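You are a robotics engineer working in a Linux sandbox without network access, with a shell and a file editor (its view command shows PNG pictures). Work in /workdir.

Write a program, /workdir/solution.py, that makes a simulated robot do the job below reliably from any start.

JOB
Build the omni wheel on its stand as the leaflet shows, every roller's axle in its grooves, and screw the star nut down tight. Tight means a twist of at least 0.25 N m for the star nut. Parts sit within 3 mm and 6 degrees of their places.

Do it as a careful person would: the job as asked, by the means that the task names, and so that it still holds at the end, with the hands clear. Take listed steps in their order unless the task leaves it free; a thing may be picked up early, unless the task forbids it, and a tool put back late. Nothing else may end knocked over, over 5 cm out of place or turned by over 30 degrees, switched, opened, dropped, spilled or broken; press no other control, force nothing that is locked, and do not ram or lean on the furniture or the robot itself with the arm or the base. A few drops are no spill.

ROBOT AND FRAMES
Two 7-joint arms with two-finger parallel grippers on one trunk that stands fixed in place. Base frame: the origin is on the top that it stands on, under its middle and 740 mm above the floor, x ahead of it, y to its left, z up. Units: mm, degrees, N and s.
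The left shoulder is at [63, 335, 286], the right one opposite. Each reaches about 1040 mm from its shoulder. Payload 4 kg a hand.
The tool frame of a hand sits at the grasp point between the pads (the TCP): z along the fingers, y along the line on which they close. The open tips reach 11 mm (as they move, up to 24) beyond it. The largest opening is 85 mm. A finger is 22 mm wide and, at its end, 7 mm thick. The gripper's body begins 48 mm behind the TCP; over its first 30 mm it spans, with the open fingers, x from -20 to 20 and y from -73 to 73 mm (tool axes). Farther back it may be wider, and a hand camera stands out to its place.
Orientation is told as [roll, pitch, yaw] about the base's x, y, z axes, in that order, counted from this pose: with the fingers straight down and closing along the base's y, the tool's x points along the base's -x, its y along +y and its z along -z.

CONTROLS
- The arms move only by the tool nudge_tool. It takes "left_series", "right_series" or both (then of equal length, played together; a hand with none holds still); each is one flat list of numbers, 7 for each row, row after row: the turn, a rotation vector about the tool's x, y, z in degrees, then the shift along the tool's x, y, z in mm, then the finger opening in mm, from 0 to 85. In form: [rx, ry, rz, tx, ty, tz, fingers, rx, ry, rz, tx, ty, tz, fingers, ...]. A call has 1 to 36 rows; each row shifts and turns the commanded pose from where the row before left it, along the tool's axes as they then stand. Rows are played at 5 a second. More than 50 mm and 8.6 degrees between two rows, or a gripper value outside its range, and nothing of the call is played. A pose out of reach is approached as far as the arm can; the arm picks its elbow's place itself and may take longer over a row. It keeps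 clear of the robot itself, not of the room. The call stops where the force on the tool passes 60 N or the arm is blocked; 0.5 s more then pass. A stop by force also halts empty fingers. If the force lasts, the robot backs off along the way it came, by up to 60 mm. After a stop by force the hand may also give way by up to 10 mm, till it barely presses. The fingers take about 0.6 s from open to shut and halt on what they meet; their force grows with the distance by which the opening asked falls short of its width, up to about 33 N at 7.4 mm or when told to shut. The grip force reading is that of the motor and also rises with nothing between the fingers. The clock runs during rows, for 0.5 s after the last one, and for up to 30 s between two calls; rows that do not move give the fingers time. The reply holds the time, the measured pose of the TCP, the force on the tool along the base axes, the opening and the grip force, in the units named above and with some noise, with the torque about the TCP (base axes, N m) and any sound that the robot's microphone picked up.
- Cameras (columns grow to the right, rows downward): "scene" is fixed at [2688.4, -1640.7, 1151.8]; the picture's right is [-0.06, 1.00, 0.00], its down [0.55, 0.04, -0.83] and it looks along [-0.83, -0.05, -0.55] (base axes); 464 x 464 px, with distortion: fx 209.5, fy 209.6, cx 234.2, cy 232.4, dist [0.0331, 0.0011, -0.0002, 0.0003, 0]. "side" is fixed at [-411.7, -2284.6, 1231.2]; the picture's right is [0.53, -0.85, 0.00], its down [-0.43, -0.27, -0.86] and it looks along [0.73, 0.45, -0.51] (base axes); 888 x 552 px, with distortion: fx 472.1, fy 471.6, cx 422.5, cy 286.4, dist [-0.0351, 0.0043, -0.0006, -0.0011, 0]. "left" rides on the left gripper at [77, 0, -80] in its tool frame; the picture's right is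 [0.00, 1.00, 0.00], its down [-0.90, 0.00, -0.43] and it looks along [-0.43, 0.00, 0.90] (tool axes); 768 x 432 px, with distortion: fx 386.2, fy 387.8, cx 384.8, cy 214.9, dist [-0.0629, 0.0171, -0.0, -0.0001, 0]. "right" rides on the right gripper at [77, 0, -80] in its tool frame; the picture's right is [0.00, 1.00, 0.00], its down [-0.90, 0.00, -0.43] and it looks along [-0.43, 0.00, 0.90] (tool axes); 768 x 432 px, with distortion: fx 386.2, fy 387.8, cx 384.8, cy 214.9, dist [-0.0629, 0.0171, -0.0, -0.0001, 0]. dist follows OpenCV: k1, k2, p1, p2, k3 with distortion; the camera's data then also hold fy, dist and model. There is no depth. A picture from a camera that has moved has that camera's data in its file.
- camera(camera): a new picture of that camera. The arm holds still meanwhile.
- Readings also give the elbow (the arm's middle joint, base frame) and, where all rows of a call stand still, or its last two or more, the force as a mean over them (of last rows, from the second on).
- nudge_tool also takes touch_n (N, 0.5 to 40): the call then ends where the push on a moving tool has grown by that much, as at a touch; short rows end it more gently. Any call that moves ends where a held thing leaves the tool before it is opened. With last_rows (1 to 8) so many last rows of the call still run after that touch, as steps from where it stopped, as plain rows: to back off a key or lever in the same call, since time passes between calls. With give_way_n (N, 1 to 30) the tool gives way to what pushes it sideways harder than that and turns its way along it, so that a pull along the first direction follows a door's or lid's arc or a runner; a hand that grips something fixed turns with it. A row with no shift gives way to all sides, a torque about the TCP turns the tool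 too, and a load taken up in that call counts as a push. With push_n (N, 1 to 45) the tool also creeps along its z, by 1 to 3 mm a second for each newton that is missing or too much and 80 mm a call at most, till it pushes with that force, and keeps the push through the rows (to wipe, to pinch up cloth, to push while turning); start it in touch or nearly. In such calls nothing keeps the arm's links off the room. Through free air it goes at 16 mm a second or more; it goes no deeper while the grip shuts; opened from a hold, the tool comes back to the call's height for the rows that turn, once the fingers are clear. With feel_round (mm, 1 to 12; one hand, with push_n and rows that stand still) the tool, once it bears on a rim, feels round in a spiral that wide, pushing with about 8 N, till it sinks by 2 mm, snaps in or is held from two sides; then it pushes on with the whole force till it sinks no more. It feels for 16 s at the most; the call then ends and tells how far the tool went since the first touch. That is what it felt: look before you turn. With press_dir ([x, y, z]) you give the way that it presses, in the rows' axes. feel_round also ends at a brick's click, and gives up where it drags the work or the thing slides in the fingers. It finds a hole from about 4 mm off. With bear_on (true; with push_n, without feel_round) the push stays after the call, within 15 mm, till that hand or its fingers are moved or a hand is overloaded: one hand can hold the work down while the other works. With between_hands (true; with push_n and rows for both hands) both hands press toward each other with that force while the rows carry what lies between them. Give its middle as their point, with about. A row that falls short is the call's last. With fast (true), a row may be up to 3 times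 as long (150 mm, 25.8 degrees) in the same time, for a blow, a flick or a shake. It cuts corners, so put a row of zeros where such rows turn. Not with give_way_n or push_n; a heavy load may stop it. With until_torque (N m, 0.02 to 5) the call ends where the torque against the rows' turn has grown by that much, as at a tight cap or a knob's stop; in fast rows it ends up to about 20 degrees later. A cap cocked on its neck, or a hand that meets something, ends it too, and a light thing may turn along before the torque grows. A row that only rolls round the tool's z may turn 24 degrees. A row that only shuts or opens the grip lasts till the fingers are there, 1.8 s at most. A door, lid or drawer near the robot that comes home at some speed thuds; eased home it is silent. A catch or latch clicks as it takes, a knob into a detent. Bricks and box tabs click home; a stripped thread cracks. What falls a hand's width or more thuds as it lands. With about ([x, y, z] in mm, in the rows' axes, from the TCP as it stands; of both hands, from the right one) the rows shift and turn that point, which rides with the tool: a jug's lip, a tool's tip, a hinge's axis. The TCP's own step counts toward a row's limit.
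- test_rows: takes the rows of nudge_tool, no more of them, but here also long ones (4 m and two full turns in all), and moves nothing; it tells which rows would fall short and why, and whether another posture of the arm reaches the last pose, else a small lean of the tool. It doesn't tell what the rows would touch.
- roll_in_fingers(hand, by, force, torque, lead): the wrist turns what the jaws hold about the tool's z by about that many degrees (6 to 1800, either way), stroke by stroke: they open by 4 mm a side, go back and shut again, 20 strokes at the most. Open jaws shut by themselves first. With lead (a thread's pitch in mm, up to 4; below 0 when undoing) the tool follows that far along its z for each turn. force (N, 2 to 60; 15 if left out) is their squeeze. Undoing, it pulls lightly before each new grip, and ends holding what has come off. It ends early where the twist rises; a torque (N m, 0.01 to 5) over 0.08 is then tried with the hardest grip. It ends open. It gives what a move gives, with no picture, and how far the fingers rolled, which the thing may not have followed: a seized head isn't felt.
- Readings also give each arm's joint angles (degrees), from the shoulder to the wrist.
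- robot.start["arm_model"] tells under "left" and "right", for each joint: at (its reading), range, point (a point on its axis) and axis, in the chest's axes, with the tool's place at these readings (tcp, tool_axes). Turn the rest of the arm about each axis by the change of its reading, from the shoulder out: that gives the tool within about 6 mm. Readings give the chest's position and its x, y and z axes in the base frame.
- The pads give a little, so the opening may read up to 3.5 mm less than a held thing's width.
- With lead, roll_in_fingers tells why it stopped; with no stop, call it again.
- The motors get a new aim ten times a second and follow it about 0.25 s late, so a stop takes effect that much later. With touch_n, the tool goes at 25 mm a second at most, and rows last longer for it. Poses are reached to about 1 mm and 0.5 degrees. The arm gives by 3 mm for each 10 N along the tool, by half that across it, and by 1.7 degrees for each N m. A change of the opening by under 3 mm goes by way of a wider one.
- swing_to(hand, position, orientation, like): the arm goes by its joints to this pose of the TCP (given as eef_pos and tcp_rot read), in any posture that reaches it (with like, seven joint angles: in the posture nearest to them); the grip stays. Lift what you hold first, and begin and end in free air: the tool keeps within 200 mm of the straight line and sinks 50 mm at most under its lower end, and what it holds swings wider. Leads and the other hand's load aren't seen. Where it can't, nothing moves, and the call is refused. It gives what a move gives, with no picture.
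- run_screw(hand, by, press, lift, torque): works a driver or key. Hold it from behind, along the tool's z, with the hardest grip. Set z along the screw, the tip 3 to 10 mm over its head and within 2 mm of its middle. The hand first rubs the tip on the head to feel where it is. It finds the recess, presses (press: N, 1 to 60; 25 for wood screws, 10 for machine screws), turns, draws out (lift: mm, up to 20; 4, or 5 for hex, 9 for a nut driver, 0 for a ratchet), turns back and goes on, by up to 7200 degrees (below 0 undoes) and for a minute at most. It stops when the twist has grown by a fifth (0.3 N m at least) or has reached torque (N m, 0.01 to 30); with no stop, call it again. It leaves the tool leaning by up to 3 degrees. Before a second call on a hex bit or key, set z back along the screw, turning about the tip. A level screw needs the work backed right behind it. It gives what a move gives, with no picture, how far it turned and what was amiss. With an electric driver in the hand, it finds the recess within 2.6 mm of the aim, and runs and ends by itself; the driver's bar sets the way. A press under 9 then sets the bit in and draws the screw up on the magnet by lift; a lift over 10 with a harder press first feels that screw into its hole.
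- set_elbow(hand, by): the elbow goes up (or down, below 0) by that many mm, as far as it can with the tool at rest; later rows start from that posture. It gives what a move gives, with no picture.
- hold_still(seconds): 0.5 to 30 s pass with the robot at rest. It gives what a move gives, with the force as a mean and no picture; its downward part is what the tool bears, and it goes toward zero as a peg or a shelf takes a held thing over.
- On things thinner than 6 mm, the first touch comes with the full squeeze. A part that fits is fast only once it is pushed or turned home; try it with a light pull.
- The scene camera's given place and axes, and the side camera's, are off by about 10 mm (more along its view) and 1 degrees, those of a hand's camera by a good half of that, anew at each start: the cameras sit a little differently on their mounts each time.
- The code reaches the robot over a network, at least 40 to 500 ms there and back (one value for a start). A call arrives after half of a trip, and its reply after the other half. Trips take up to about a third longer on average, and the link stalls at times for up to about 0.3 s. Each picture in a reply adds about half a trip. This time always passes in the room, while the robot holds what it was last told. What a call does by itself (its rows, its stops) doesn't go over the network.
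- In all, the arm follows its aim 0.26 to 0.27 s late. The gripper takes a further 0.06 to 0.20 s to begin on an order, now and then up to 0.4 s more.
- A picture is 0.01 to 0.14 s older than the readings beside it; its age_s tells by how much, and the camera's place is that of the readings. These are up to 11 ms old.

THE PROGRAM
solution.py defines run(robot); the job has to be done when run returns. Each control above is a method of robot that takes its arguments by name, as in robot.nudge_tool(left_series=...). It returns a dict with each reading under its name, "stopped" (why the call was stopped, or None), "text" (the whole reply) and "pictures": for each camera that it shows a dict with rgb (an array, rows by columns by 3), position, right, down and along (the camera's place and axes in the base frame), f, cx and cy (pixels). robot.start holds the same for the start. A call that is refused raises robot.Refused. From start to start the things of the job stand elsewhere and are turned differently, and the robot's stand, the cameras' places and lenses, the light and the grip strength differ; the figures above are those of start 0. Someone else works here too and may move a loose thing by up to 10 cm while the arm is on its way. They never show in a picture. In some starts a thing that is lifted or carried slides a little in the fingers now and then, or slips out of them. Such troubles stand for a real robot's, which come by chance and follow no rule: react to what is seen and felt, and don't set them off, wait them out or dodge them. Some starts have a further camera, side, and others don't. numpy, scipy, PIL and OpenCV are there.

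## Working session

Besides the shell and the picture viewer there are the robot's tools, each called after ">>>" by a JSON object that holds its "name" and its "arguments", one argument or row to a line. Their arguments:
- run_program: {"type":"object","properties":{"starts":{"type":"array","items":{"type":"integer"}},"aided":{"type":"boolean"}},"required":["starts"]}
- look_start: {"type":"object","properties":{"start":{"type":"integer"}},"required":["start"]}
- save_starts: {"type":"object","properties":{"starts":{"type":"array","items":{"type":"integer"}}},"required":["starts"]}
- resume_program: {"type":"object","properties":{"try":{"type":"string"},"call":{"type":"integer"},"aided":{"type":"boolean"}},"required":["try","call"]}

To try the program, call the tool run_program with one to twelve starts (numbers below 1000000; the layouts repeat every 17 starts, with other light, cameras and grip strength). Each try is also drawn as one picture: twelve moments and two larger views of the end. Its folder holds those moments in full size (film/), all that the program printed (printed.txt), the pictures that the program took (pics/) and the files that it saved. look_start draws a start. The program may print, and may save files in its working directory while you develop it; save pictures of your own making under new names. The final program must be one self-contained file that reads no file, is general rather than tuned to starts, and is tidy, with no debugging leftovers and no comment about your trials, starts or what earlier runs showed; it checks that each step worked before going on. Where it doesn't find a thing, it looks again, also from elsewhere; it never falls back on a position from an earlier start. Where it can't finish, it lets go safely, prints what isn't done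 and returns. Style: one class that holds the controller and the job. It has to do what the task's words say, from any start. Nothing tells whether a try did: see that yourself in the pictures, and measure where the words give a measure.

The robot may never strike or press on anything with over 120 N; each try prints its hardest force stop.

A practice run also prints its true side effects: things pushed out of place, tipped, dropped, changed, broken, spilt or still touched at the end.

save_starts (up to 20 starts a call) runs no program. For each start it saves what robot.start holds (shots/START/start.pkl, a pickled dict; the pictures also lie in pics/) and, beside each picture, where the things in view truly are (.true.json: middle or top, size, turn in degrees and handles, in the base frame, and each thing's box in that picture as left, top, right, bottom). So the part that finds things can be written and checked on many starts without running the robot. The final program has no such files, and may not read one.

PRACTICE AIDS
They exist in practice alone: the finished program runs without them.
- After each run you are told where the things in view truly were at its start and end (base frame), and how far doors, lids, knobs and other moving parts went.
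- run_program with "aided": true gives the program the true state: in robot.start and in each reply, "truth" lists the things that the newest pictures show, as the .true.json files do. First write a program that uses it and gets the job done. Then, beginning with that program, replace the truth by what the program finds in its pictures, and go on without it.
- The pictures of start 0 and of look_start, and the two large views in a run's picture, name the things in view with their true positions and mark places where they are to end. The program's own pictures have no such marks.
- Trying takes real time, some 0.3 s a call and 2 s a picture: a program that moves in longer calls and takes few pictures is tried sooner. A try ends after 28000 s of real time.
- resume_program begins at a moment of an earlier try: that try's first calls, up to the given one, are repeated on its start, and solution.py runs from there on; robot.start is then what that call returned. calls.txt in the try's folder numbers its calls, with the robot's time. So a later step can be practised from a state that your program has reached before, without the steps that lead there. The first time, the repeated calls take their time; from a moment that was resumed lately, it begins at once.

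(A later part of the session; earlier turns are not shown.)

```bash
cd /workdir && sed -n 1,440p src/b_robot.py
```

```text
# ---------------------------------------------------------------- the hand

FINGERS_DOWN = np.diag([1.0, -1.0, -1.0])
HAND_BOXES = np.array([((-20, -73, -78), (20, 73, -48)), ((-60, -45, -125), (45, 45, -78)),
                       ((-45, -45, -310), (45, 45, -125)), ((45, -45, -110), (100, 45, -68))], float)


def hand_axes(azimuth, lean):
    """The tool's axes with its camera side towards `azimuth` and its fingers leaning that way."""
    return rot([0, 0, azimuth]) @ rot([0, -lean, 0]) @ FINGERS_DOWN


def euler_angles(pose):
    """Roll, pitch and yaw of a tool, as the robot tells them."""
    axes = pose[:3, :3] * [-1, 1, -1]
    return [float(heading(axes[2, :0:-1])), float(-np.degrees(np.arcsin(axes[2, 0]))),
            float(heading(axes[:, 0]))]


def backed(pose, distance):
    return pose @ frame([0, 0, -distance])


def route(start, goal):
    """Poses on the straight way to a goal, no more than a row apart."""
    shift, turn = goal[:3, 3] - start[:3, 3], rot_vector(inv(start) @ goal)
    count = int(max(norm(shift) / 42, norm(turn) / 8)) + 1
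    return [frame(start[:3, 3] + share * shift, start[:3, :3] @ rot(share * turn))
            for share in np.arange(1, count + 1) / count]


def hand_points(opening, margin):
    """Points spread through the hand grown by `margin`, closest together in the fingers."""
    clouds = []
    for boxes, spacing in ((finger_boxes(opening), 6), (HAND_BOXES, 11)):
        for low, high in boxes:
            axes = [np.linspace(a - margin, b + margin, int((b - a) / spacing) + 2)
                    for a, b in zip(low, high)]
            clouds.append(np.stack(np.meshgrid(*axes), -1).reshape(-1, 3))
    return np.vstack(clouds)


def grips(width, doubt, opening, azimuths, leans, band=None, side=frame(), detours=0, rests=((0, 0),)):
    """Ways to hold a part that lies on one `side`, each with the tool's pose in the part's frame.

    `width` lies between the pads, give or take `doubt`, and the hand comes with `opening`. The pads
    keep within the heights of `band`, or else take the part's origin. With `detours`, the part has
    to be laid down and taken anew that many times. Each of `rests` is a way to lay it down: how far
    beyond a free place, and by how much the hand leans further for it.
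    """
    ways = []
    for azimuth, lean in product(azimuths, leans):
        axes, slope = hand_axes(azimuth, lean), np.radians(lean)
        tips = 7.5 * axes[:, 2]
        if band is not None:
            low, high = band
            tips = rot(UP * azimuth) @ [(high - low) * np.tan(slope) / 2, 0, low + 11 * abs(np.sin(slope))]
        ways.append(Record(pose=side @ frame(tips - finger_reach(width) * axes[:, 2], axes), lean=lean,
                           width=width, doubt=doubt, opening=opening, detours=detours,
                           rests=[frame([beyond, 0, 95], hand_axes(0, lean + by)) for beyond, by in rests]))
    return ways


def bottom_grips(leans, **more):
    return grips(58, 4, 74, range(0, 360, 90), leans, band=(3, 18), **more)


def nut_grips(leans, **more):
    return grips(39.6, 3, 58, range(0, 360, 60), leans, **more)


FAR_LEANS = (0, 15, 25, *range(35, 71, 5))
GRIPS = {
    BOTTOM.name: bottom_grips((30, 35, 40)) + bottom_grips((0, 15), detours=1)
    + bottom_grips((-30, -35), side=BOTTOM.sides[1], detours=1, rests=[(50, 90)])
    + bottom_grips((0, 15, 30), side=BOTTOM.sides[1], detours=2),
    MIDDLE.name: grips(58, 4, 74, range(45, 360, 90), range(0, 41, 10), band=(19, 36)),
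    TOP.name: grips(38, 4, 56, range(0, 360, 30), FAR_LEANS, band=(13.5, 23.5)),
    NUT.name: nut_grips(FAR_LEANS, band=(5, 19))
    + grips(44.5, 3, 62, range(30, 360, 60), (55, 65), band=(6, 15), detours=1)
    + nut_grips((-40,), band=(8, 19), side=NUT.sides[1], detours=1, rests=[(0, 107)])
    + nut_grips(FAR_LEANS, band=(8, 19), side=NUT.sides[1], detours=2),
    ROLLER.name: grips(62, 1.3, 76, (0, 180), (0, 10, 20, 30, 40, 45, 50), rests=[(0, 0), (0, 30)])
    + grips(32, 3, 48, (90, 270), (0, 15, 30, 45), detours=1),
}


# ---------------------------------------------------------------- the job

WORK_AREA, BENCH_MIDDLE = ((100, 1080), (-440, 80)), -200
SURVEY = np.array([(560, -200), (760, -200), (270, -210)])
SURVEY_SHIFTS = ((0, 0), (40, 90), (-30, -70))
FLOORS = (7, 25, 45)
TRAVEL_HEIGHT, STAND_OFF, RETREAT = 225, 85, 110
COLLISION_COST, DETOUR_COST = 300, 190
BOARD_TOP, COLLAR_TOP, POST_TOP, THREAD_TOP, STUD_TOP = 10.0, 41.8, 117.8, 128.0, 138.0
AXLE_RADIUS, AXLE_DEPTH, BARREL_RADIUS = 46.2, 4.2, 16.3
PITCH = 1.25
TWIST, PROOF_TWIST = 0.7, 0.35  # N m, to tighten and to test the nut; 0.25 counts as tight


class Mishap(Exception):
    """A step went other than planned and can be tried again."""


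class Unfinished(Exception):
    """A step of the job cannot be done."""


class WheelBuilder:
    def __init__(self, robot):
        self.robot, self.reading = robot, robot.start
        self.opening = {"left": 85.0, "right": 85.0}
        arm = robot.start["arm_model"]["right"]
        shoulder, elbow, wrist = np.array(arm["point"])[[1, 3, 5]]
        self.shoulder = shoulder + robot.start["chest position"]
        self.links = norm(np.array([elbow - shoulder, wrist - elbow, arm["tcp"] - wrist]))
        self.camera_on_hand = inv(self.hand()) @ make_view(robot.start["pictures"]["right"], None, 0).pose
        self.mount = np.eye(4)
        self.bench = self.stand = self.held = None
        self.loose, self.built, self.vacant, self.failed = [], [], [], []

    # ------------------------------------------------------------ moving

    def hand(self, side="right"):
        roll, pitch, yaw = self.reading[f"{side}_tcp_rot"]
        axes = rot([0, 0, yaw]) @ rot([0, pitch, 0]) @ rot([roll, 0, 0]) @ np.diag([-1.0, 1.0, -1.0])
        return frame(self.reading[f"{side}_eef_pos"], axes)

    def width(self):
        return self.reading["right_grip_width"]

    def force(self):
        return np.array(self.reading["right_wrist_force"])

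    def posture(self, pose):
        """The right arm's joint angles at a pose, with the elbow up, and how far it is stretched."""
        upper, fore, hand = self.links
        line = pose[:3, 3] - hand * pose[:3, 2] - self.shoulder
        stretch, across = norm(line), unit(np.cross(UP, line))
        along = min((stretch ** 2 + upper ** 2 - fore ** 2) / (2 * stretch), upper)
        elbow = along * unit(line) + np.sqrt(upper ** 2 - along ** 2) * np.cross(unit(line), across)
        forearm = unit(line - elbow)
        hinge = np.cross(forearm, pose[:3, 2])
        joints = [heading(line), heading([elbow @ UP, np.cross(UP, elbow) @ across]), 0.0,
                  angle_between(elbow, forearm),
                  heading([hinge @ across, np.cross(hinge, across) @ forearm]),
                  angle_between(forearm, pose[:3, 2]),
                  heading([-hinge @ pose[:3, 1], hinge @ pose[:3, 0]])]
        return np.array(joints), stretch

    def strain(self, pose):
        """Grows as a pose nears the limits of the arm or the leaflet's side of the bench."""
        joints, stretch = self.posture(pose)
        twist, bend, roll = abs(joints[4:])
        x, y, z = put(pose, np.array([[100, 0, -80], [0, 73, -48], [0, -73, -48], [0, 0, -310]])).T
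        towards_leaflet = (y + [20, 20, 20, 60] - 0.36 * z) / [6, 6, 6, 2]
        excess = [(stretch - 690) / 2, (stretch - 725) * 10, (290 - stretch) / 2, 22 - bend, bend - 103,
                  (twist - 65) / 4, (roll - 150) / 6, *towards_leaflet[x < 790]]
        return (np.maximum(excess, 0) ** 2).sum()

    def order(self, control, **arguments):
        """Calls a control; tells whether it ran to its end, and notices a part slipping out."""
        self.reading = control(**arguments)
        stop = self.reading["stopped"] or ""
        if self.held is not None and self.held.firm:
            if "left the tool" in stop or abs(self.width() - self.held.width) > 2.5:
                raise Mishap(f"the {self.held.part.name} slipped")
        return not stop and "out of reach" not in self.reading["text"]

    def play(self, path, rest=0, side="right", **options):
        """Plays one row for each pose and then `rest` still ones; tells whether nothing stopped it."""
        poses = [self.hand(side), *path]
        poses += poses[-1:] * rest
        steps = [inv(a) @ b for a, b in zip(poses, poses[1:])]
        rows = [[*rot_vector(step).round(4), *step[:3, 3].round(4), self.opening[side]] for step in steps]
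        calls = [{f"{side}_series": np.ravel(rows[i:i + 36]).tolist()} for i in range(0, len(rows), 36)]
        return all(self.order(self.robot.nudge_tool, **series, **options) for series in calls)

    def move(self, goal, rest=2, **options):
        return self.play(route(self.hand(), goal), rest, **options)

    def feel(self, goal, force):
        """Creeps towards a pose; tells whether it got there without a touch of that force."""
        return self.move(goal, rest=0, touch_n=force)

    def swing(self, goal, joints, side="right"):
        """Goes to a pose by the joints; tells whether the robot found a way."""
        try:
            self.order(self.robot.swing_to, hand=side, position=goal[:3, 3].tolist(),
                       orientation=euler_angles(goal), like=np.clip(joints, -170, 170).tolist())
        except self.robot.Refused:
            return False
        return True

    def cross(self, goal):
        """Swings to a pose, if need be by way of an upright one with the wrist rolled half way."""
        joints = self.posture(goal)[0]
        if self.swing(goal, joints):
            return
        roll = (self.reading["right_joint angles"][6] + joints[6]) / 2
        place = (self.hand()[:3, 3] + goal[:3, 3]) / 2 + UP * 40
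        half_way = min((frame(place, hand_axes(azimuth, 0)) for azimuth in range(0, 360, 10)),
                       key=lambda pose: abs(self.posture(pose)[0][6] - roll))
        for pose in (half_way, goal):
            if not self.swing(pose, self.posture(pose)[0]):
                self.move(pose, rest=0)

    def rise(self):
        if self.hand()[2, 3] < TRAVEL_HEIGHT - 10:
            self.move(at_height(self.hand(), TRAVEL_HEIGHT), rest=0)

    def travel(self, goal):
        """Goes to a pose in free air, crossing above everything on the bench."""
        distance, angle = gap(self.hand(), goal)
        if distance > 40 or angle > 20:
            above = at_height(goal, max(goal[2, 3], TRAVEL_HEIGHT))
            self.rise()
            self.cross(above)
            if gap(self.hand(), above)[0] > 40:
                raise Mishap("the arm was stopped on its way")
        self.move(goal, rest=3)
        if gap(self.hand(), goal)[0] > 15:
            raise Mishap("the arm did not get to its place")

    def settle(self, goal, tolerance, tries=12):
        """Aims anew until the hand is within `tolerance` along and about the goal's axes, or presses."""
        for attempt in range(tries):
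            error = inv(self.hand()) @ goal
            error = np.r_[error[:3, 3], rot_vector(error)]
            if np.all(abs(error) < np.array(tolerance) * (1 + attempt / 15)) or norm(self.force()) > 7:
                return
            self.move(self.hand() @ nudged(error * np.where(abs(error) > 2, 0.9, 0.5)), rest=1)

    def set_fingers(self, opening):
        self.opening["right"] = float(opening)
        self.play([], rest=3)

    def park_left_arm(self):
        """Takes the left hand over the leaflet, its elbow upright and so clear of the wall."""
        start, mirror = self.hand("left"), np.diag([1.0, -1.0, 1.0, 1.0])
        self.play(route(start, at_height(start, max(start[2, 3], 335))), side="left")
        aside = frame([480, 250, 380], hand_axes(195, 0))
        if not self.swing(aside, self.posture(mirror @ aside @ mirror)[0], "left"):
            self.play(route(self.hand("left"), aside), side="left")

    # ------------------------------------------------------------ looking

    def look(self):
        view = make_view(self.robot.camera(camera="right")["pictures"]["right"], None, self.width())
        view.hand = view.pose @ inv(self.camera_on_hand)
        return view

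    def gaze(self, point, azimuth, lean, distance):
        """The hand's pose that has `point` in the middle of the picture."""
        pose = frame(rotation=hand_axes(azimuth, lean))
        return frame(point - put(pose @ self.camera_on_hand, UP * distance)) @ pose

    def look_down_at(self, x, y, z=0, distance=440):
        """A wide view from whichever side is easiest on the arm."""
        poses = [(self.gaze(np.array([x, y, z]), azimuth, lean, distance),
                  abs(azimuth) / 30 + abs(lean - 25) / 5)
                 for azimuth in (0, 90, -90) for lean in (5, 15, 25, 35, 45)]
        self.opening["right"] = 85.0
        self.travel(min(poses, key=lambda entry: self.strain(entry[0]) + entry[1])[0])
        return self.look()

    def obstacles(self, but=None):
        things = [(STAND, self.stand)] if self.stand is not None else []
        return things + [(item.part, item.pose) for item in self.built + self.loose if item is not but]

    def refit(self, part, guess, views, spread, but=None, slack=12):
        """The fit of a part near `guess`, or None unless edges and colour bear it out.

        A nut that stands on its rim, or looks light as it does in glare, needs all the more edges.
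        """
        if part is ROLLER:
            spread = [*spread[:4], 0.01, spread[5]]
        others = self.obstacles(but)
        if self.held is not None:
            others.append((self.held.part, views[-1].hand @ self.held.pose))
        others = [(other, pose) for other, pose in others if norm(pose[:2, 3] - guess[:2, 3]) < 150
                  and (other.colour != part.colour or gap(pose, guess)[0] > 25)]
        result = fit(part, guess, spread, views, self.mount, others, slack, 8 if slack else 4)
        camera, needed = views[-1].pose @ self.mount, 0.6 if len(views) == 1 else 0.45
        if part is NUT and abs(tilt(result.pose) - 90) < 30:
            needed += 0.2
        if part.colour == "black" and colour_share(part, result.pose, views[-1], camera, self.bench) < 0.7:
            needed = 0.78 if part is NUT else np.inf
        return result if result.support > needed else None

    def is_plausible(self, part, result):
        """Whether a loose part shows plainly, and is no shadow under a plate or in a pocket."""
        if result is None or result.shown < 0.6:
            return False
        if part.colour != "black":
            return True
        place, turn = result.pose[:3, 3], heading(result.pose[:3, 0])
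        pockets = [self.pocket(plate, angle) for plate in self.plates() for angle in range(0, 360, 45)]
        in_pocket = any(norm(place[:2] - pocket[:2, 3]) < 12
                        and abs(wrap(turn - heading(pocket[:3, 0]), 180)) < 20 for pocket in pockets)
        in_plate = any(norm(place[:2] - pose[:2, 3]) < plate.radius
                       and place[2] < pose[2, 3] + plate.height + 8
                       for plate, pose in self.obstacles() if plate in (BOTTOM, MIDDLE, TOP))
        return place[2] + part.level > 11 and not in_plate and not (in_pocket and part is ROLLER)

    def recognise(self, part, guess, views, spread, but=None, slack=0, steep=False):
        """Fits a loose part near `guess`; where that does not convince, also as leaning or on its rim.

        A plate counts as seen from its underside only where that fits clearly better; the nut,
        whose underside has more edges, already where it fits about as well.
        """
        underside = 0.08 if part is NUT else -0.08
        plain = [self.refit(part, guess @ side, views, spread, but, slack) for side in part.sides]
        leans = leans_all_round(500 / part.radius, 6)
        if part is ROLLER:
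            leans = leans[::3] if len(views) > 1 and not any(plain) else []
        elif any(result.support > 0.8 for result in filter(None, plain)):
            leans = []
        elif part is NUT and (steep or len(views) > 1):
            leans += [turned(z=turn) @ turned(x=90) for turn in range(0, 180, 15)]
        elif steep:
            leans += leans_all_round(20, 8) + leans_all_round(35, 10) + leans_all_round(55, 12)
        pivot = frame(UP * part.level)
        level = levelled(min((guess @ side for side in part.sides), key=tilt) @ pivot)
        leaning = [self.refit(part, level @ lean @ inv(pivot) @ side, views, [*spread[:3], 5, 5, spread[5]],
                              but, 15 if steep else slack) for lean, side in product(leans, part.sides)]
        scored = [(result.support + bonus + underside * ((inv(result.pose) @ views[-1].pose)[2, 3] < 0),
                   result) for results, bonus in ((plain, 0.05), (leaning, 0)) for result in results
                  if self.is_plausible(part, result)]
        return max(scored, key=lambda entry: entry[0], default=(0, None))[1]

    def note(self, part, view, area=WORK_AREA, floor=FLOORS[0]):
        """Adds to the loose parts those of one kind that a view shows lying at about height `floor`."""
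        base, count, spread = floor, 3, [5, 5, 8, 4, 4, 5]
        if part is ROLLER:
            base, count, spread = floor + 19, 12, [5, 5, 1.5, 0.2, 0.2, 5]
        steep, where = floor > FLOORS[0], (view, view.pose @ self.mount, area, base, self.bench, count)
        for guess in spot(part, *where) + (spot(NUT_ON_RIM, *where) if steep and part is NUT else []):
            result = self.recognise(part, guess, [view], spread, steep=steep)
            if result is None:
                continue
            worth = result.support + result.shown / 2 - gap(result.pose, view.pose)[0] / 1000
            rivals = [item for item in self.loose
                      if item.part.colour == part.colour and gap(item.pose, result.pose)[0] < 30]
            if all(worth > item.worth for item in rivals):
                self.forget(rivals)
                self.loose.append(Record(part=part, pose=result.pose, worth=worth))

    def forget(self, items):
        self.loose = [item for item in self.loose if all(item is not other for other in items)]

    def calibrate(self, part, pose, views, stations, others=()):
        """Fits a part and the camera's true place on the hand to pairs of views from several sides."""
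        result = Record(pose=pose, mount=self.mount)
        for azimuth, lean, distance in stations:
            station = self.gaze(put(result.pose, UP * 30), azimuth, lean, distance)
            for aside in (-0.3, 0.3):
                self.travel(station @ frame([0, aside * distance, 0]))
                views = views + [self.look()]
                for slack in (30, 4):
                    result = fit(part, result.pose, [6, 6, 1, 0.3, 0.3, 3], views, result.mount, others,
                                 slack, mount_spread=[3, 3, 5, 0.5, 0.5, 0.5])
        return result

    def find_stand(self):
        """Finds the stand with a camera whose place on the hand is at first known only roughly."""
        for x, y in np.vstack([SURVEY[:2] + shift for shift in SURVEY_SHIFTS]):
            view = self.look_down_at(x, y)
            if self.bench is None:
                self.bench = bench_colour(view, WORK_AREA)
            mounts = [frame(UP * forward) for forward in range(-24, 25, 8)]
            fits = [fit(STAND, guess, [5, 5, 2, 0.5, 0.5, 4], [view], mount, reach=5) for mount in mounts
                    for guess in spot(STAND, view, view.pose @ mount, WORK_AREA, 0, self.bench, 1)]
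            best = max(fits, key=lambda result: result.support, default=None)
            if best is not None and best.support > 0.5:
                self.mount = best.mount
                stations = (0, 0, 300), (-100, 0, 280), (110, 20, 280)
                result = self.calibrate(STAND, best.pose, [view], stations)
                if result.support > 0.5:
                    self.stand, self.mount = levelled(at_height(result.pose, 0)), result.mount
                    return
        raise Unfinished("the stand was not found")

    def has_loose(self, part):
        return any(item.part is part for item in self.loose)

    def survey(self, parts, shift=(0, 0)):
        """Looks over the bench; parts that do not lie on it are looked for on top of other things."""
        views = [self.look_down_at(x, y) for x, y in SURVEY + shift]
        for floor in FLOORS:
            for view in views:
                for part in parts:
                    self.note(part, view, floor=floor)
            parts = [part for part in parts if not self.has_loose(part)]

    def follow_stand(self):
        """Returns a view of the stand; if it was pushed, all that is built has gone along with it."""
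        top = ([Record(part=STAND, pose=self.stand)] + self.plates())[-1]
        view, shifts = self.look_down_at(*self.stand[:2, 3], 60, 370), [np.eye(4)]
        for guess in spot(top.part, view, view.pose @ self.mount, self.around_stand(190),
                          top.pose[2, 3], self.bench, 1):
            turn = wrap(heading(guess[:3, 0]) - heading(top.pose[:3, 0]), 90)
            shifts.append(frame(guess[:3, 3], rot(UP * turn)) @ frame(-top.pose[:3, 3]))
        best = max((fit(STAND, shift @ self.stand, [5, 5, 0.2, 0.1, 0.1, 4], [view], self.mount,
                        [(item.part, shift @ item.pose) for item in self.built], 10) for shift in shifts),
                   key=lambda result: result.support)
        if best.support > 0.5 and max(gap(best.pose, self.stand)) > 1.5:
            shift = levelled(at_height(best.pose, 0)) @ inv(self.stand)
            self.stand = shift @ self.stand
            for item in self.built:
                item.pose = shift @ item.pose
        return view

    def around_stand(self, reach):
        return self.stand[:2, 3:] + [-reach, reach]

    def search(self, part):
        """Looks afresh for the loose parts of one kind, also on top of what is built."""
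        self.forget([item for item in self.loose if item.part is part])
        view, top = self.follow_stand(), self.next_seat()[2, 3]
        for floor in [top - 3] if part is ROLLER else np.arange(top, THREAD_TOP, 15):
            self.note(part, view, self.around_stand(130), floor)
        self.survey([part])

    # ------------------------------------------------------------ picking up and letting go

    def crowding(self, poses, opening, but=None):
        """Grows as the hand at any of these poses comes near the bench or a known part."""
        cost = 0.0
        for margin, weight in ((0.5, COLLISION_COST), (4, 8)):
            cloud = hand_points(opening, margin)
            points = np.stack([put(pose, cloud) for pose in poses])
            cost += weight * (points[..., 2] < np.where(cloud[:, 2] < -20, BOARD_TOP, 0)).any()
            points = points[points[..., 2] < STUD_TOP]
            for part, pose in self.obstacles(but):
                near = points[norm(points[:, :2] - pose[:2, 3]) < part.radius + 5]
                cost += weight * part.inside(put(inv(pose), near)).any()
```

```bash
cd /workdir && sed -n 441,870p src/b_robot.py
```

```text
        return cost

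    def plan_place(self, part, seat, grip, start):
        """Of the turns that the part's symmetry allows, the cost and seat easiest to reach from `start`."""
        seats = [seat @ turned(z=turn) for turn in range(0, 360, part.period)]
        roll = self.posture(start)[0][6]
        costs = [self.strain(s @ grip) + self.strain(at_height(s, STUD_TOP + 15) @ grip)
                 + ((self.posture(s @ grip)[0][6] - roll) / 100) ** 2 for s in seats]
        return min(costs), seats[int(np.argmin(costs))]

    def plan_grip(self, item, seat, detour_cost):
        """The cost and the grip, if any, that suit best both where a part lies and where it goes."""
        plans = []
        for grip in GRIPS[item.part.name]:
            grasp = item.pose @ grip.pose
            cost = abs(grip.lean) / 4 + detour_cost * grip.detours - 50 * item.worth
            cost += self.strain(grasp) + self.strain(backed(grasp, STAND_OFF))
            cost += sum(70 * (abs(grasp[:3, 1] @ other[:3, 1]) > 0.9) + 30 * (gap(grasp, other)[1] < 15)
                        for other in self.failed if gap(grasp, other)[0] < 30)
            if item.part is not ROLLER and not grip.detours:
                cost += self.plan_place(item.part, seat, grip.pose, grasp)[0]
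            plans.append((cost, grip))
        best = (10 * COLLISION_COST, None)
        for cost, grip in sorted(plans, key=lambda plan: plan[0]):
            if cost >= best[0]:
                break
            stand_off, *way = [backed(item.pose @ grip.pose, back) for back in (STAND_OFF, 50, 20, 0)]
            if self.crowding([stand_off, raised(stand_off, 40)], grip.opening) < COLLISION_COST:
                cost += self.crowding(way, grip.opening, item)
                best = min(best, (cost, grip), key=lambda plan: plan[0])
        return best

    def approach(self, item, grip):
        """Goes to the stand-off and returns close views; the depth of a black part takes two."""
        self.opening["right"] = grip.opening
        stand_off = backed(item.pose @ grip.pose, STAND_OFF)
        if item.part.colour != "black":
            self.travel(stand_off)
            return [self.look()]
        shifts = ((110, 0, 0), (70, 0, 0), (0, 90, 0), (0, -90, 0), (90, 0, -70), (0, 0, -90))
        sides = [stand_off @ frame(shift) for shift in shifts]
        costs = [self.strain(side) + self.crowding(route(stand_off, raised(side, -10)), grip.opening)
                 + 3 * rank for rank, side in enumerate(sides)]
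        self.travel(sides[int(np.argmin(costs))])
        first = self.look()
        self.move(stand_off, rest=3)
        return [first, self.look()]

    def fetch(self, part, seat):
        """Picks up a part of this kind, wherever it lies by now; one on the stand comes first."""
        shifts, detour_cost = list(SURVEY_SHIFTS), DETOUR_COST
        spread = [6, 6, 6, 0.2 if part is ROLLER else 5, 5, 6]
        for _ in range(16):
            while not self.has_loose(part):
                if not shifts:
                    raise Unfinished(f"no {part.name} was found that the hand can take")
                self.survey([part], shifts.pop(0))
            items = [item for item in self.loose if item.part is part]
            items = [item for item in items if self.off_axis(item.pose) < 70] or items
            _, grip, item = min(((*self.plan_grip(item, seat, detour_cost), item) for item in items),
                                key=lambda plan: plan[0])
            if grip is None:
                self.forget(items)
                continue
            try:
                views = self.approach(item, grip)
            except Mishap:
                self.failed.append(item.pose @ grip.pose)
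                continue
            result = self.recognise(part, item.pose, views, spread, item, 20)
            if result is None:
                self.forget([item])
                self.note(part, views[-1])
                continue
            moved, item.pose = gap(result.pose, item.pose), result.pose
            if not np.all(np.less(moved, (14, 10))):
                continue
            if not self.grasp(item, grip):
                self.failed.append(item.pose @ grip.pose)
            elif grip.detours:
                detour_cost += DETOUR_COST
                self.lay_aside()
                self.survey([part])
            else:
                return
        raise Unfinished(f"the {part.name} could not be picked up")

    def close_on(self, grasp, grip):
        """Comes down round a part and shuts the fingers; tells whether they hold it as they should."""
        if not self.feel(backed(grasp, 2), 6):
            return False
        self.settle(grasp, [1.0, 1.5, 0.8, 1.5, 1.5, 1.5], tries=5)
        self.set_fingers(0)
        return abs(self.width() - grip.width) < grip.doubt

    def grasp(self, item, grip):
        """Takes hold of a part from the stand-off and lifts it; tells whether it is in the hand."""
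        part, grasp, on_post = item.part, item.pose @ grip.pose, self.off_axis(item.pose) < 10
        holds = self.close_on(grasp, grip)
        in_hand, start = inv(self.hand()) @ item.pose, self.hand()
        if holds:
            self.feel(raised(start, STUD_TOP + 8 - item.pose[2, 3] if on_post else 10), 15)
            self.play([], rest=3)
            if part is ROLLER and self.force()[2] < -1.8:  # too heavy: its cradle has come along
                holds = False
                self.feel(start, 5)
        if not holds or self.width() < 3:
            self.set_fingers(grip.opening)
            self.move(backed(grasp, STAND_OFF))
            return False
        if part is ROLLER and not grip.detours:
            in_hand = frame(in_hand[:3, 3] * [1, 0, 1], FINGERS_DOWN)
        if part.colour != "black" and tilt(item.pose) < 3 and self.off_axis(item.pose) > 150:
            self.vacant.append(levelled(item.pose))
        self.held = Record(part=part, grip=grip, pose=in_hand, width=self.width(), firm=True)
        self.forget([other for other in self.loose if other is item or other.part is part is not ROLLER])
        self.lift(40 if on_post else STAND_OFF)
        if not grip.detours:
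            self.check_hold(self.look())
        return True

    def lift(self, distance):
        """Draws the held part away; where there is room, it goes inwards from the bench's edges."""
        start = self.hand()
        lifted, clear = raised(start, 14), backed(raised(start, 14), distance)
        _, y, z = start[:3, 3]
        inward = frame([clear[0, 3], np.clip(BENCH_MIDDLE, y - 60, y + 60), z + 85], start[:3, :3])
        room = min(self.off_axis(pose @ self.held.pose) for pose in (start, inward)) > 140
        if room and self.crowding([inward], self.width()) + self.strain(inward) < self.strain(clear) + 20:
            lifted, clear = raised(start, 30), inward
        self.play([lifted, *route(lifted, clear)], rest=2)

    def check_hold(self, view):
        """Measures anew how the held part sits in the fingers."""
        part, grip = self.held.part, self.held.grip
        spread = [3, 0.5, 3, 1, 1, 1] if part is ROLLER else [3, 3, 3, 4, 4, 4]
        for slack in (12, 40):
            result = self.refit(part, view.hand @ self.held.pose, [view], spread, slack=slack)
            if result is not None and abs(self.width() - grip.width) < grip.doubt + 1:
                self.held.pose = inv(view.hand) @ result.pose
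                return
        raise Mishap(f"the {part.name} does not sit right in the fingers")

    def carried(self):
        return self.hand() @ self.held.pose

    def off_axis(self, pose):
        return norm(pose[:2, 3] - self.stand[:2, 3])

    def let_go(self, opening, distance=STAND_OFF):
        self.held = None
        self.set_fingers(opening)
        self.move(backed(self.hand(), distance), rest=3)

    def set_down(self):
        """Lowers what the fingers hold until it rests where a plate has lain, or else straight down."""
        part = self.held.part
        if self.off_axis(self.carried()) < 10:
            self.feel(raised(self.hand(), max(STUD_TOP + 8 - self.carried()[2, 3], 0)), 20)
        free = [place for place in self.vacant
                if all(gap(place, item.pose)[0] > part.radius + item.part.radius for item in self.loose)]
        goals = [place @ turned(z=turn) @ rest
                 for place, turn, rest in product(free, range(0, 360, 15), self.held.grip.rests)]

        def cost(goal):
            way = [raised(goal, -40), backed(raised(goal, -40), RETREAT), at_height(goal, TRAVEL_HEIGHT)]
            return sum(map(self.strain, way)) + self.crowding(way, self.width()) + self.off_axis(goal) / 2

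        if goals:
            with suppress(Mishap):
                self.travel(min(goals, key=cost))
        self.feel(raised(self.hand(), -self.carried()[2, 3] - 5), 4)

    def lay_aside(self):
        """Lays the held part down for a better grip; an overturned plate goes on its rim and is tipped."""
        self.set_down()
        part, pose = self.held.part, self.carried()
        self.let_go(self.held.grip.opening, RETREAT)
        if abs(tilt(pose) - 90) < 10:
            outward = pose[:3, 2]
            hook = frame(put(pose, UP * (part.height + 25)) + UP * 55, hand_axes(heading(outward), 25))
            self.opening["right"] = 56.0
            self.travel(hook)
            self.move(frame(-100 * outward) @ hook)

    def free_hand(self, seat=None):
        """Lets go without a fall: over its seat a part is left there, elsewhere it is laid down."""
        if self.held is not None:
            self.held.firm = False
            offset = self.carried()[:3, 3] - (np.inf if seat is None else seat[:3, 3])
            if self.width() > 3 and not (norm(offset[:2]) < 5 and offset[2] < 20):
                self.set_down()
            self.let_go(min(self.width() + 16, 85), 40)
        self.rise()

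    # ------------------------------------------------------------ the steps

    def plates(self):
        return [item for item in self.built if item.part.colour != "black"]

    def next_seat(self):
        """Where the next plate or the nut belongs, on top of what is built."""
        plates = self.plates()
        turn = wrap(heading(plates[-1].pose[:3, 0]) - heading(self.stand[:3, 0]), 90) if plates else 0
        return raised(self.stand, COLLAR_TOP + sum(item.part.height for item in plates)) @ turned(z=turn)

    def pocket(self, plate, turn):
        """Where a roller lies with its axle in the plate's grooves."""
        top = levelled(at_height(plate.pose, plate.top))
        return top @ turned(z=turn) @ frame([AXLE_RADIUS, 0, -AXLE_DEPTH])

    def add(self, part, find_seat, place, inspect):
        """Fetches a part and places it, again if need be, until `inspect` finds it in its seat."""
        for _ in range(6):
            try:
                self.fetch(part, find_seat())
                place(find_seat())
            except Mishap:
                self.free_hand(find_seat())
                self.follow_stand()
            pose = inspect(find_seat())
            if pose is not None:
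                self.built.append(Record(part=part, pose=pose, top=find_seat()[2, 3] + part.height))
                return
            self.search(part)
        raise Unfinished(f"the {part.name} does not go into its place")

    def lower(self, stages, twist):
        """Feels the held part down through those of the poses that lie below it, up to a touch."""
        for stage in stages:
            goal = stage @ turned(z=twist) @ inv(self.held.pose)
            if goal[2, 3] < self.hand()[2, 3] + 2:
                if not self.feel(goal, 8):
                    return
                if stage is not stages[-1]:
                    self.settle(goal, [0.6, 0.6, 0.8, 0.6, 0.6, 0.6])

    def thread_on(self, stages, home):
        """Lowers the held part through poses on the stand's axis, and lets go at height `home`."""
        self.travel(at_height(stages[0], STUD_TOP + 15) @ inv(self.held.pose))
        twists = [0, 0.7, -0.7, 0, 1.5, -1.5, 0.7, -0.7, 2.5, -2.5]
        for attempt in range(len(twists)):
            self.check_hold(self.look())
            self.lower(stages, twists[0])
            if attempt and self.carried()[2, 3] > max(POST_TOP - 6, home + 2.5):
                self.play([], rest=2, push_n=8, feel_round=4, press_dir=(-self.hand()[2, :3]).tolist())
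            above = self.carried()[2, 3] - home
            if above < -5:
                self.move(raised(self.hand(), 30))
                raise Mishap(f"nothing bears the {self.held.part.name}")
            if above < 2.5:
                self.let_go(self.held.grip.opening)
                return
            if above < 13:  # its pockets have met the ends of the rollers
                twists.pop(0)
            self.move(raised(self.hand(), 5))
        raise Mishap(f"the {self.held.part.name} does not go down")

    def see_on_stand(self, part, guess, low, high):
        """The pose of a part that is seen on the stand's axis between two heights, or None."""
        x, y, z = guess[:3, 3]
        for attempt in range(2):
            near = gap(self.hand(), guess)[0] < 150 and attempt == 0
            view = self.look() if near else self.look_down_at(x + 40 * attempt, y, z, 250)
            results = [self.refit(part, guess @ turned(z=turn), [view], [1, 1, 4, 2, 2, 5])
                       for turn in (range(0, NUT.period, 10) if part is NUT else [0])]
            best = max(filter(None, results), key=lambda result: result.support, default=None)
            if best is not None and low < best.pose[2, 3] < high and self.off_axis(best.pose) < 3:
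                return best.pose
        return None

    def add_plate(self, part):
        def place(seat):
            aim = self.plan_place(part, seat, inv(self.held.pose), self.hand())[1]
            square_on = aim @ turned(z=wrap(heading(self.stand[:3, 0]) - heading(aim[:3, 0]), 90))
            self.thread_on([*(at_height(square_on, z) for z in (STUD_TOP + 4, POST_TOP + 2, POST_TOP - 8)),
                            raised(aim, 13), raised(aim, -8)], seat[2, 3])

        self.add(part, self.next_seat, place,
                 lambda seat: self.see_on_stand(part, seat, seat[2, 3] - 4, seat[2, 3] + 3))

    def add_bottom_plate(self):
        """The first plate, once it sits, also serves to refine the camera's place on the hand."""
        self.add_plate(BOTTOM)
        plate, stations = self.built[-1], ((110, 25, 210), (20, 0, 220), (-90, 0, 220))
        result = self.calibrate(BOTTOM, plate.pose, [], stations, [(STAND, self.stand)])
        if result.support > 0.6:
            plate.pose, self.mount = result.pose, result.mount

    def lay_roller(self, plate, turn):
        """Brings the axle over its grooves, the finger tips just above the plate, and lets it sink in."""
        self.travel(raised(self.pocket(plate, turn), 55) @ inv(self.held.pose))
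        view = self.look()
        self.check_hold(view)
        result = self.refit(plate.part, plate.pose, [view], [1, 1, 1, 0.5, 0.5, 3], plate)
        if result is None:
            raise Mishap(f"the {plate.part.name} is not in its place")
        plate.pose = result.pose
        goal = at_height(self.pocket(plate, turn) @ inv(self.held.pose), plate.top + 1.5 + finger_reach(62))
        for _ in range(3):
            self.settle(raised(goal, 14), [1, 0.8, 2, 1, 1, 1])
            self.feel(goal, 5)
            if self.hand()[2, 3] < goal[2, 3] + 3:
                self.settle(goal, [0.9, 0.45, 1, 1, 1, 0.8])
                self.let_go(70, 32)
                return
            self.move(raised(self.hand(), 8))
        raise Mishap("the roller does not go into its pocket")

    def touch_roller(self, seat):
        """Feels the barrel's top, which lies low enough only with the axle in both grooves."""
        tips_on_top = raised(seat, BARREL_RADIUS + finger_reach(0)) @ frame(rotation=FINGERS_DOWN)
        self.travel(raised(tips_on_top, 16))
        for _ in range(3):
            self.set_fingers(0)
            touched = not self.feel(raised(tips_on_top, -6), 3)
            excess = self.hand()[2, 3] - tips_on_top[2, 3]
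            if not touched or excess > 14:
                return None
            if excess < 2:
                return seat
            self.move(raised(tips_on_top, 20))
            self.set_fingers(70)
            pinch = at_height(tips_on_top, seat[2, 3] + AXLE_DEPTH + 2 + finger_reach(43))
            self.feel(pinch, 5)
            self.settle(pinch, [1, 0.5, 1, 1, 1, 1])
            self.set_fingers(41)  # the barrel's ends between the pads centre it in the pocket
            self.let_go(70, 30)
        return None

    def add_rollers(self, first_turn):
        plate = self.built[-1]
        for turn in range(first_turn, 360, 90):
            self.add(ROLLER, lambda: self.pocket(plate, turn), lambda _: self.lay_roller(plate, turn),
                     self.touch_roller)

    def add_nut(self):
        """Leaves the nut on the stud, resting on the start of the thread."""
        def place(seat):
            aim = self.plan_place(NUT, seat, inv(self.held.pose), self.hand())[1]
            self.thread_on([at_height(aim, STUD_TOP + 3), raised(aim, -8)], THREAD_TOP + 0.5)

        self.add(NUT, lambda: at_height(self.stand, THREAD_TOP), place,
                 lambda seat: self.see_on_stand(NUT, seat, THREAD_TOP - 8, THREAD_TOP + 6))

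    def grip_nut(self, nut):
        """Takes the nut on the stud from straight above, with the wrist wound back for a long stroke."""
        upright = levelled(frame([*self.stand[:2, 3], nut[2, 3]], nut[:3, :3]))
        grip = min((grip for grip in GRIPS[NUT.name] if grip.lean == 0),
                   key=lambda grip: abs(self.posture(upright @ grip.pose)[0][6] - 115))
        self.opening["right"] = grip.opening
        self.travel(backed(upright @ grip.pose, 40))
        return self.close_on(upright @ grip.pose, grip)

    def screw_down(self):
        """Starts the thread under a light push, then turns the nut until the twist rises."""
        if self.play([self.hand() @ turned(z=angle) for angle in range(12, 181, 12)], rest=1,
                     push_n=4, until_torque=0.3):
            self.set_fingers(56)
            self.move(self.hand() @ turned(z=-120))
        for _ in range(6):
            self.opening["right"] = 56.0
            self.settle(frame([*self.stand[:2, 3], self.hand()[2, 3]],
                              hand_axes(heading(self.hand()[:3, 0]), 0)), [0.5, 0.5, 1, 0.6, 0.6, 3])
            if not self.order(self.robot.roll_in_fingers, hand="right", by=900, lead=PITCH, torque=TWIST):
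                return

    def stands_twist(self):
        """Whether the gripped nut, turned on in small steps, stands the proof twist."""
        for _ in range(8):
            self.play([self.hand() @ turned(z=1.2)], rest=3)
            if self.reading["right_moment"][2] > PROOF_TWIST:
                return True
        return False

    def see_nut(self, home):
        for _ in range(2):
            nut = self.see_on_stand(NUT, at_height(self.stand, home + 1), home - 4, STUD_TOP)
            if nut is not None:
                return nut
            self.follow_stand()
        raise Unfinished("the star nut is not seen on the stud")

    def tighten_nut(self):
        """Screws the nut down until it is seen on the plate and proves tight in a fresh grip."""
        nut, home = self.built.pop().pose, self.built[-1].top
        for _ in range(5):
            if self.grip_nut(nut):
                if nut[2, 3] < home + 4 and self.stands_twist():
                    self.let_go(60)
                    return
                self.screw_down()
            self.let_go(60 if self.width() > 3 else 0)
            nut = self.see_nut(home)
        raise Unfinished("the star nut is not tight on the plate")

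    def get_ready(self):
        self.park_left_arm()
        self.find_stand()
        self.survey([BOTTOM, MIDDLE, TOP, NUT, ROLLER])

    def build(self):
        steps = [("finding the stand and the parts", self.get_ready),
                 ("the orange plate", self.add_bottom_plate),
                 ("the lower rollers", lambda: self.add_rollers(0)),
                 ("the white plate", lambda: self.add_plate(MIDDLE)),
                 ("the upper rollers", lambda: self.add_rollers(45)),
                 ("the yellow plate", lambda: self.add_plate(TOP)),
                 ("putting the star nut on", self.add_nut),
                 ("tightening the star nut", self.tighten_nut)]
        try:
            while steps:
                steps[0][1]()
                steps.pop(0)
        except (Mishap, Unfinished, self.robot.Refused) as trouble:
            print(f"Stopped because {trouble}. Not done: {', '.join(name for name, _ in steps)}.")
        self.free_hand()


def run(robot):
    WheelBuilder(robot).build()
```

```bash
cd /workdir && tail -n 12 runs/035_start1/log.txt | cut -c1-200; cat dev/tail.py; cat lg.py
```

```text
  294 swing0  t616.5 [412.1, -290.8, 319.9] [0.1, 0.0, 170.0] F[-0.3, -0.6, 0.0] M[0.01, -0.03, -0.01] w84.8 q[8, 7, 2, 97, 0, 76, -16]  
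!! Refused swing_to it found no way there; nothing moved {'hand': 'right', 'position': [586.6176359073755, -371.5889499425165, 225.0], 'orientation': [-3.8283072611247086, -41.726485171686676, -153.88
  295 nudge7  t619.2 [552.3, -355.2, 243.9] [-0.5, -33.9, -162.2] F[0.7, 1.0, 0.4] M[-0.01, 0.0, -0.01] w58.0 q[7, 55, 15, 40, 0, 118, 23]  ['right hand out of reach, approached as far as the arm can:
!! ~~~~~~~~^^^^^^^^^^^^
  File "solution.py", line 971, in approach
    self.travel(sides[int(np.argmin(costs))])
    ~~~~~~~~~~~^^^^^^^^^^^^^^^^^^^^^^^^^^^^^^
  File "solution.py", line 710, in travel
    raise Mishap("the arm was stopped on its way")
<run_path>.Mishap: the arm was stopped on its way

free_hand [] at call 295


# ---- development tail
import pickle, time, traceback, base64, sys
np.set_printoptions(precision=1, suppress=True, linewidth=200)
LOG = []; N = [0]; OUT = open('log.txt', 'w')
def say(*a): print(*a, file=OUT, flush=True)
def P(p): return f"{p[:3,3]} h{heading(p[:3,0]):.1f} t{min(tilt(p),180-tilt(p)):.1f}"
class Spy:
    def __init__(s, r): s.r = r; s.start = r.start; s.Refused = r.Refused
    def __getattr__(s, k):
        f = getattr(s.r, k)
        def g(**kw):
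            try: r = f(**kw); N[0] += 1
            except s.Refused as e: say(f"!! Refused {k} {e} {kw if k == 'swing_to' else ''} (call {N[0]})"); raise
            if k != 'camera' and 'right_eef_pos' in r:
                ex = [l for l in r['text'].split('\n') if not l.startswith(('t:', 'left_', 'right_', 'chest', "right joints allow", "left joints allow"))]
                o = {a: b for a, b in kw.items() if 'series' not in a and k != 'swing_to'}
                n = len(kw.get('right_series', kw.get('left_series', []))) // 7
                say(f"  {N[0]} {k[:5]}{n} {o or ''} t{r['t']} {r['right_eef_pos']} {r['right_tcp_rot']} F{r['right_wrist_force']} M{r['right_moment']} w{r['right_grip_width']} q{np.round(r['right_joint angles']).astype(int).tolist()}", r['stopped'] or '', ex or '')
            else: say(f"  {N[0]} {k}", r['text'][:200] if k != 'camera' else '')
            return r
        return g
_fit = fit
def fit(part, guess, spread, views, mount, others=(), *a, **k):
    r = _fit(part, guess, spread, views, mount, others, *a, **k)
    d = inv(guess) @ r.pose
    if r.support > .55 or a[:1] != (0,): say(f"    fit {part.name} {P(r.pose)} d{d[:3,3]}{rot_vector(d)} s{r.support:.2f}" + (f" mount {r.mount[:3,3]} {rot_vector(r.mount).round(2).tolist()}" if 'mount_spread' in k else ''))
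    LOG.append(dict(n=views[-1].n, first=(views[0].n, views[0].hand, views[0].opening), part=part.name, guess=guess, pose=r.pose, mount=r.mount, support=r.support, hand=views[-1].hand, opening=views[-1].opening, spread=spread, others=[(o.name, p) for o, p in others], a=a))
    return r
_look = WheelBuilder.look
def look(self):
    v = _look(self); v.n = N[0]; return v
WheelBuilder.look = look
PARTS = {p.name: p for p in (STAND, BOTTOM, MIDDLE, TOP, NUT, ROLLER)}
def freeze(b):
    def f(i): return None if i is None else {**vars(i), 'part': i.part.name}
    return dict(mount=b.mount, bench=b.bench, stand=b.stand, held=f(b.held), loose=[f(i) for i in b.loose], built=[f(i) for i in b.built], opening=dict(b.opening), camera_on_hand=b.camera_on_hand, shoulder=b.shoulder, links=b.links, vacant=list(b.vacant), failed=list(b.failed))
def thaw(robot, s):
    b = WheelBuilder.__new__(WheelBuilder); b.robot = robot; b.reading = robot.start
    def f(i): return None if i is None else Record(**{**i, 'part': PARTS[i['part']]})
    b.failed = []; vars(b).update(s); b.held = f(s['held']); b.loose = [f(i) for i in s['loose']]; b.built = [f(i) for i in s['built']]
    return b
STATES = {}
def traced(name):
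    f = getattr(WheelBuilder, name)
    def g(self, *a, **k):
        say(f"{name} {[getattr(x, 'name', None) or getattr(getattr(x, 'part', None), 'name', None) or (x if np.isscalar(x) else '') for x in a]} at call {N[0]}")
        STATES[N[0]] = pickle.dumps(freeze(self))
        try: r = f(self, *a, **k)
        except (Mishap, Unfinished) as e:
            if not hasattr(e, 'said'): e.said = say(f"!! {type(e).__name__} {e} (call {N[0]})")
            raise
        if isinstance(r, (bool, np.bool_)): say(f"{name} -> {r}")
        if name.startswith(('see_', 'touch_')) and r is None: say(f"!! {name} -> None (call {N[0]})")
        return r
    setattr(WheelBuilder, name, g)
for _n in dir(WheelBuilder):
    if _n.startswith(('add_', 'find_', 'survey', 'search', 'fetch', 'grasp', 'let_go', 'thread', 'lay_', 'touch_', 'tighten', 'free_', 'set_down', 'see_', 'follow_')): traced(_n)
_run = run
def run(robot):
    t = time.time(); c = time.process_time()
    try:
        if STATE:
            N[0], state = STATE[min(STATE, key=lambda t: abs(t - robot.start['t']))]; main(thaw(Spy(robot), pickle.loads(base64.b64decode(state))))
        elif main: main(WheelBuilder(Spy(robot)))
        else: _run(Spy(robot))
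    except Exception: print(traceback.format_exc()[-1500:]); say(traceback.format_exc())
    pickle.dump((LOG, STATES), open('log.pkl', 'wb')); print('calls', N[0], 'real', round(time.time() - t), 'cpu', round(time.process_time() - c))
main = STATE = None
import sys,glob,re
f=sorted(glob.glob(f'runs/{sys.argv[1]}*/**/log.txt',recursive=True))[0]
a=int(sys.argv[2]) if len(sys.argv)>2 else 0; b=int(sys.argv[3]) if len(sys.argv)>3 else 10**6
opt=sys.argv[4] if len(sys.argv)>4 else ''
n=0
for l in open(f):
    m=re.match(r'  (\d+) ',l)
    if m: n=int(m.group(1))
    m2=re.search(r'at call (\d+)',l)
    if m2: n=int(m2.group(1))
    if a<=n<=b:
        if 'q' not in opt: l=re.sub(r' q\[.*?\]','',l)
        if 'm' not in opt: l=re.sub(r' M\[.*?\]','',l)
        if 'n' in opt and m and 'touch' not in l.split(']')[-1] and not l.rstrip().endswith("']"): continue
        if 'camera' in l and m and 'c' not in opt: continue
        l=re.sub(r"'(hardest press|stops so far|the left upper)[^']*',? ?",'',l).replace('[]','').replace('stopped in row 1 (right hand): ',''); l=re.sub('; the commanded.*','',l)
        l=re.sub(r' +',' ',l.replace(', ',' ').replace('[ ','[').replace("'",'')).rstrip()
        print(l[:260])
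```

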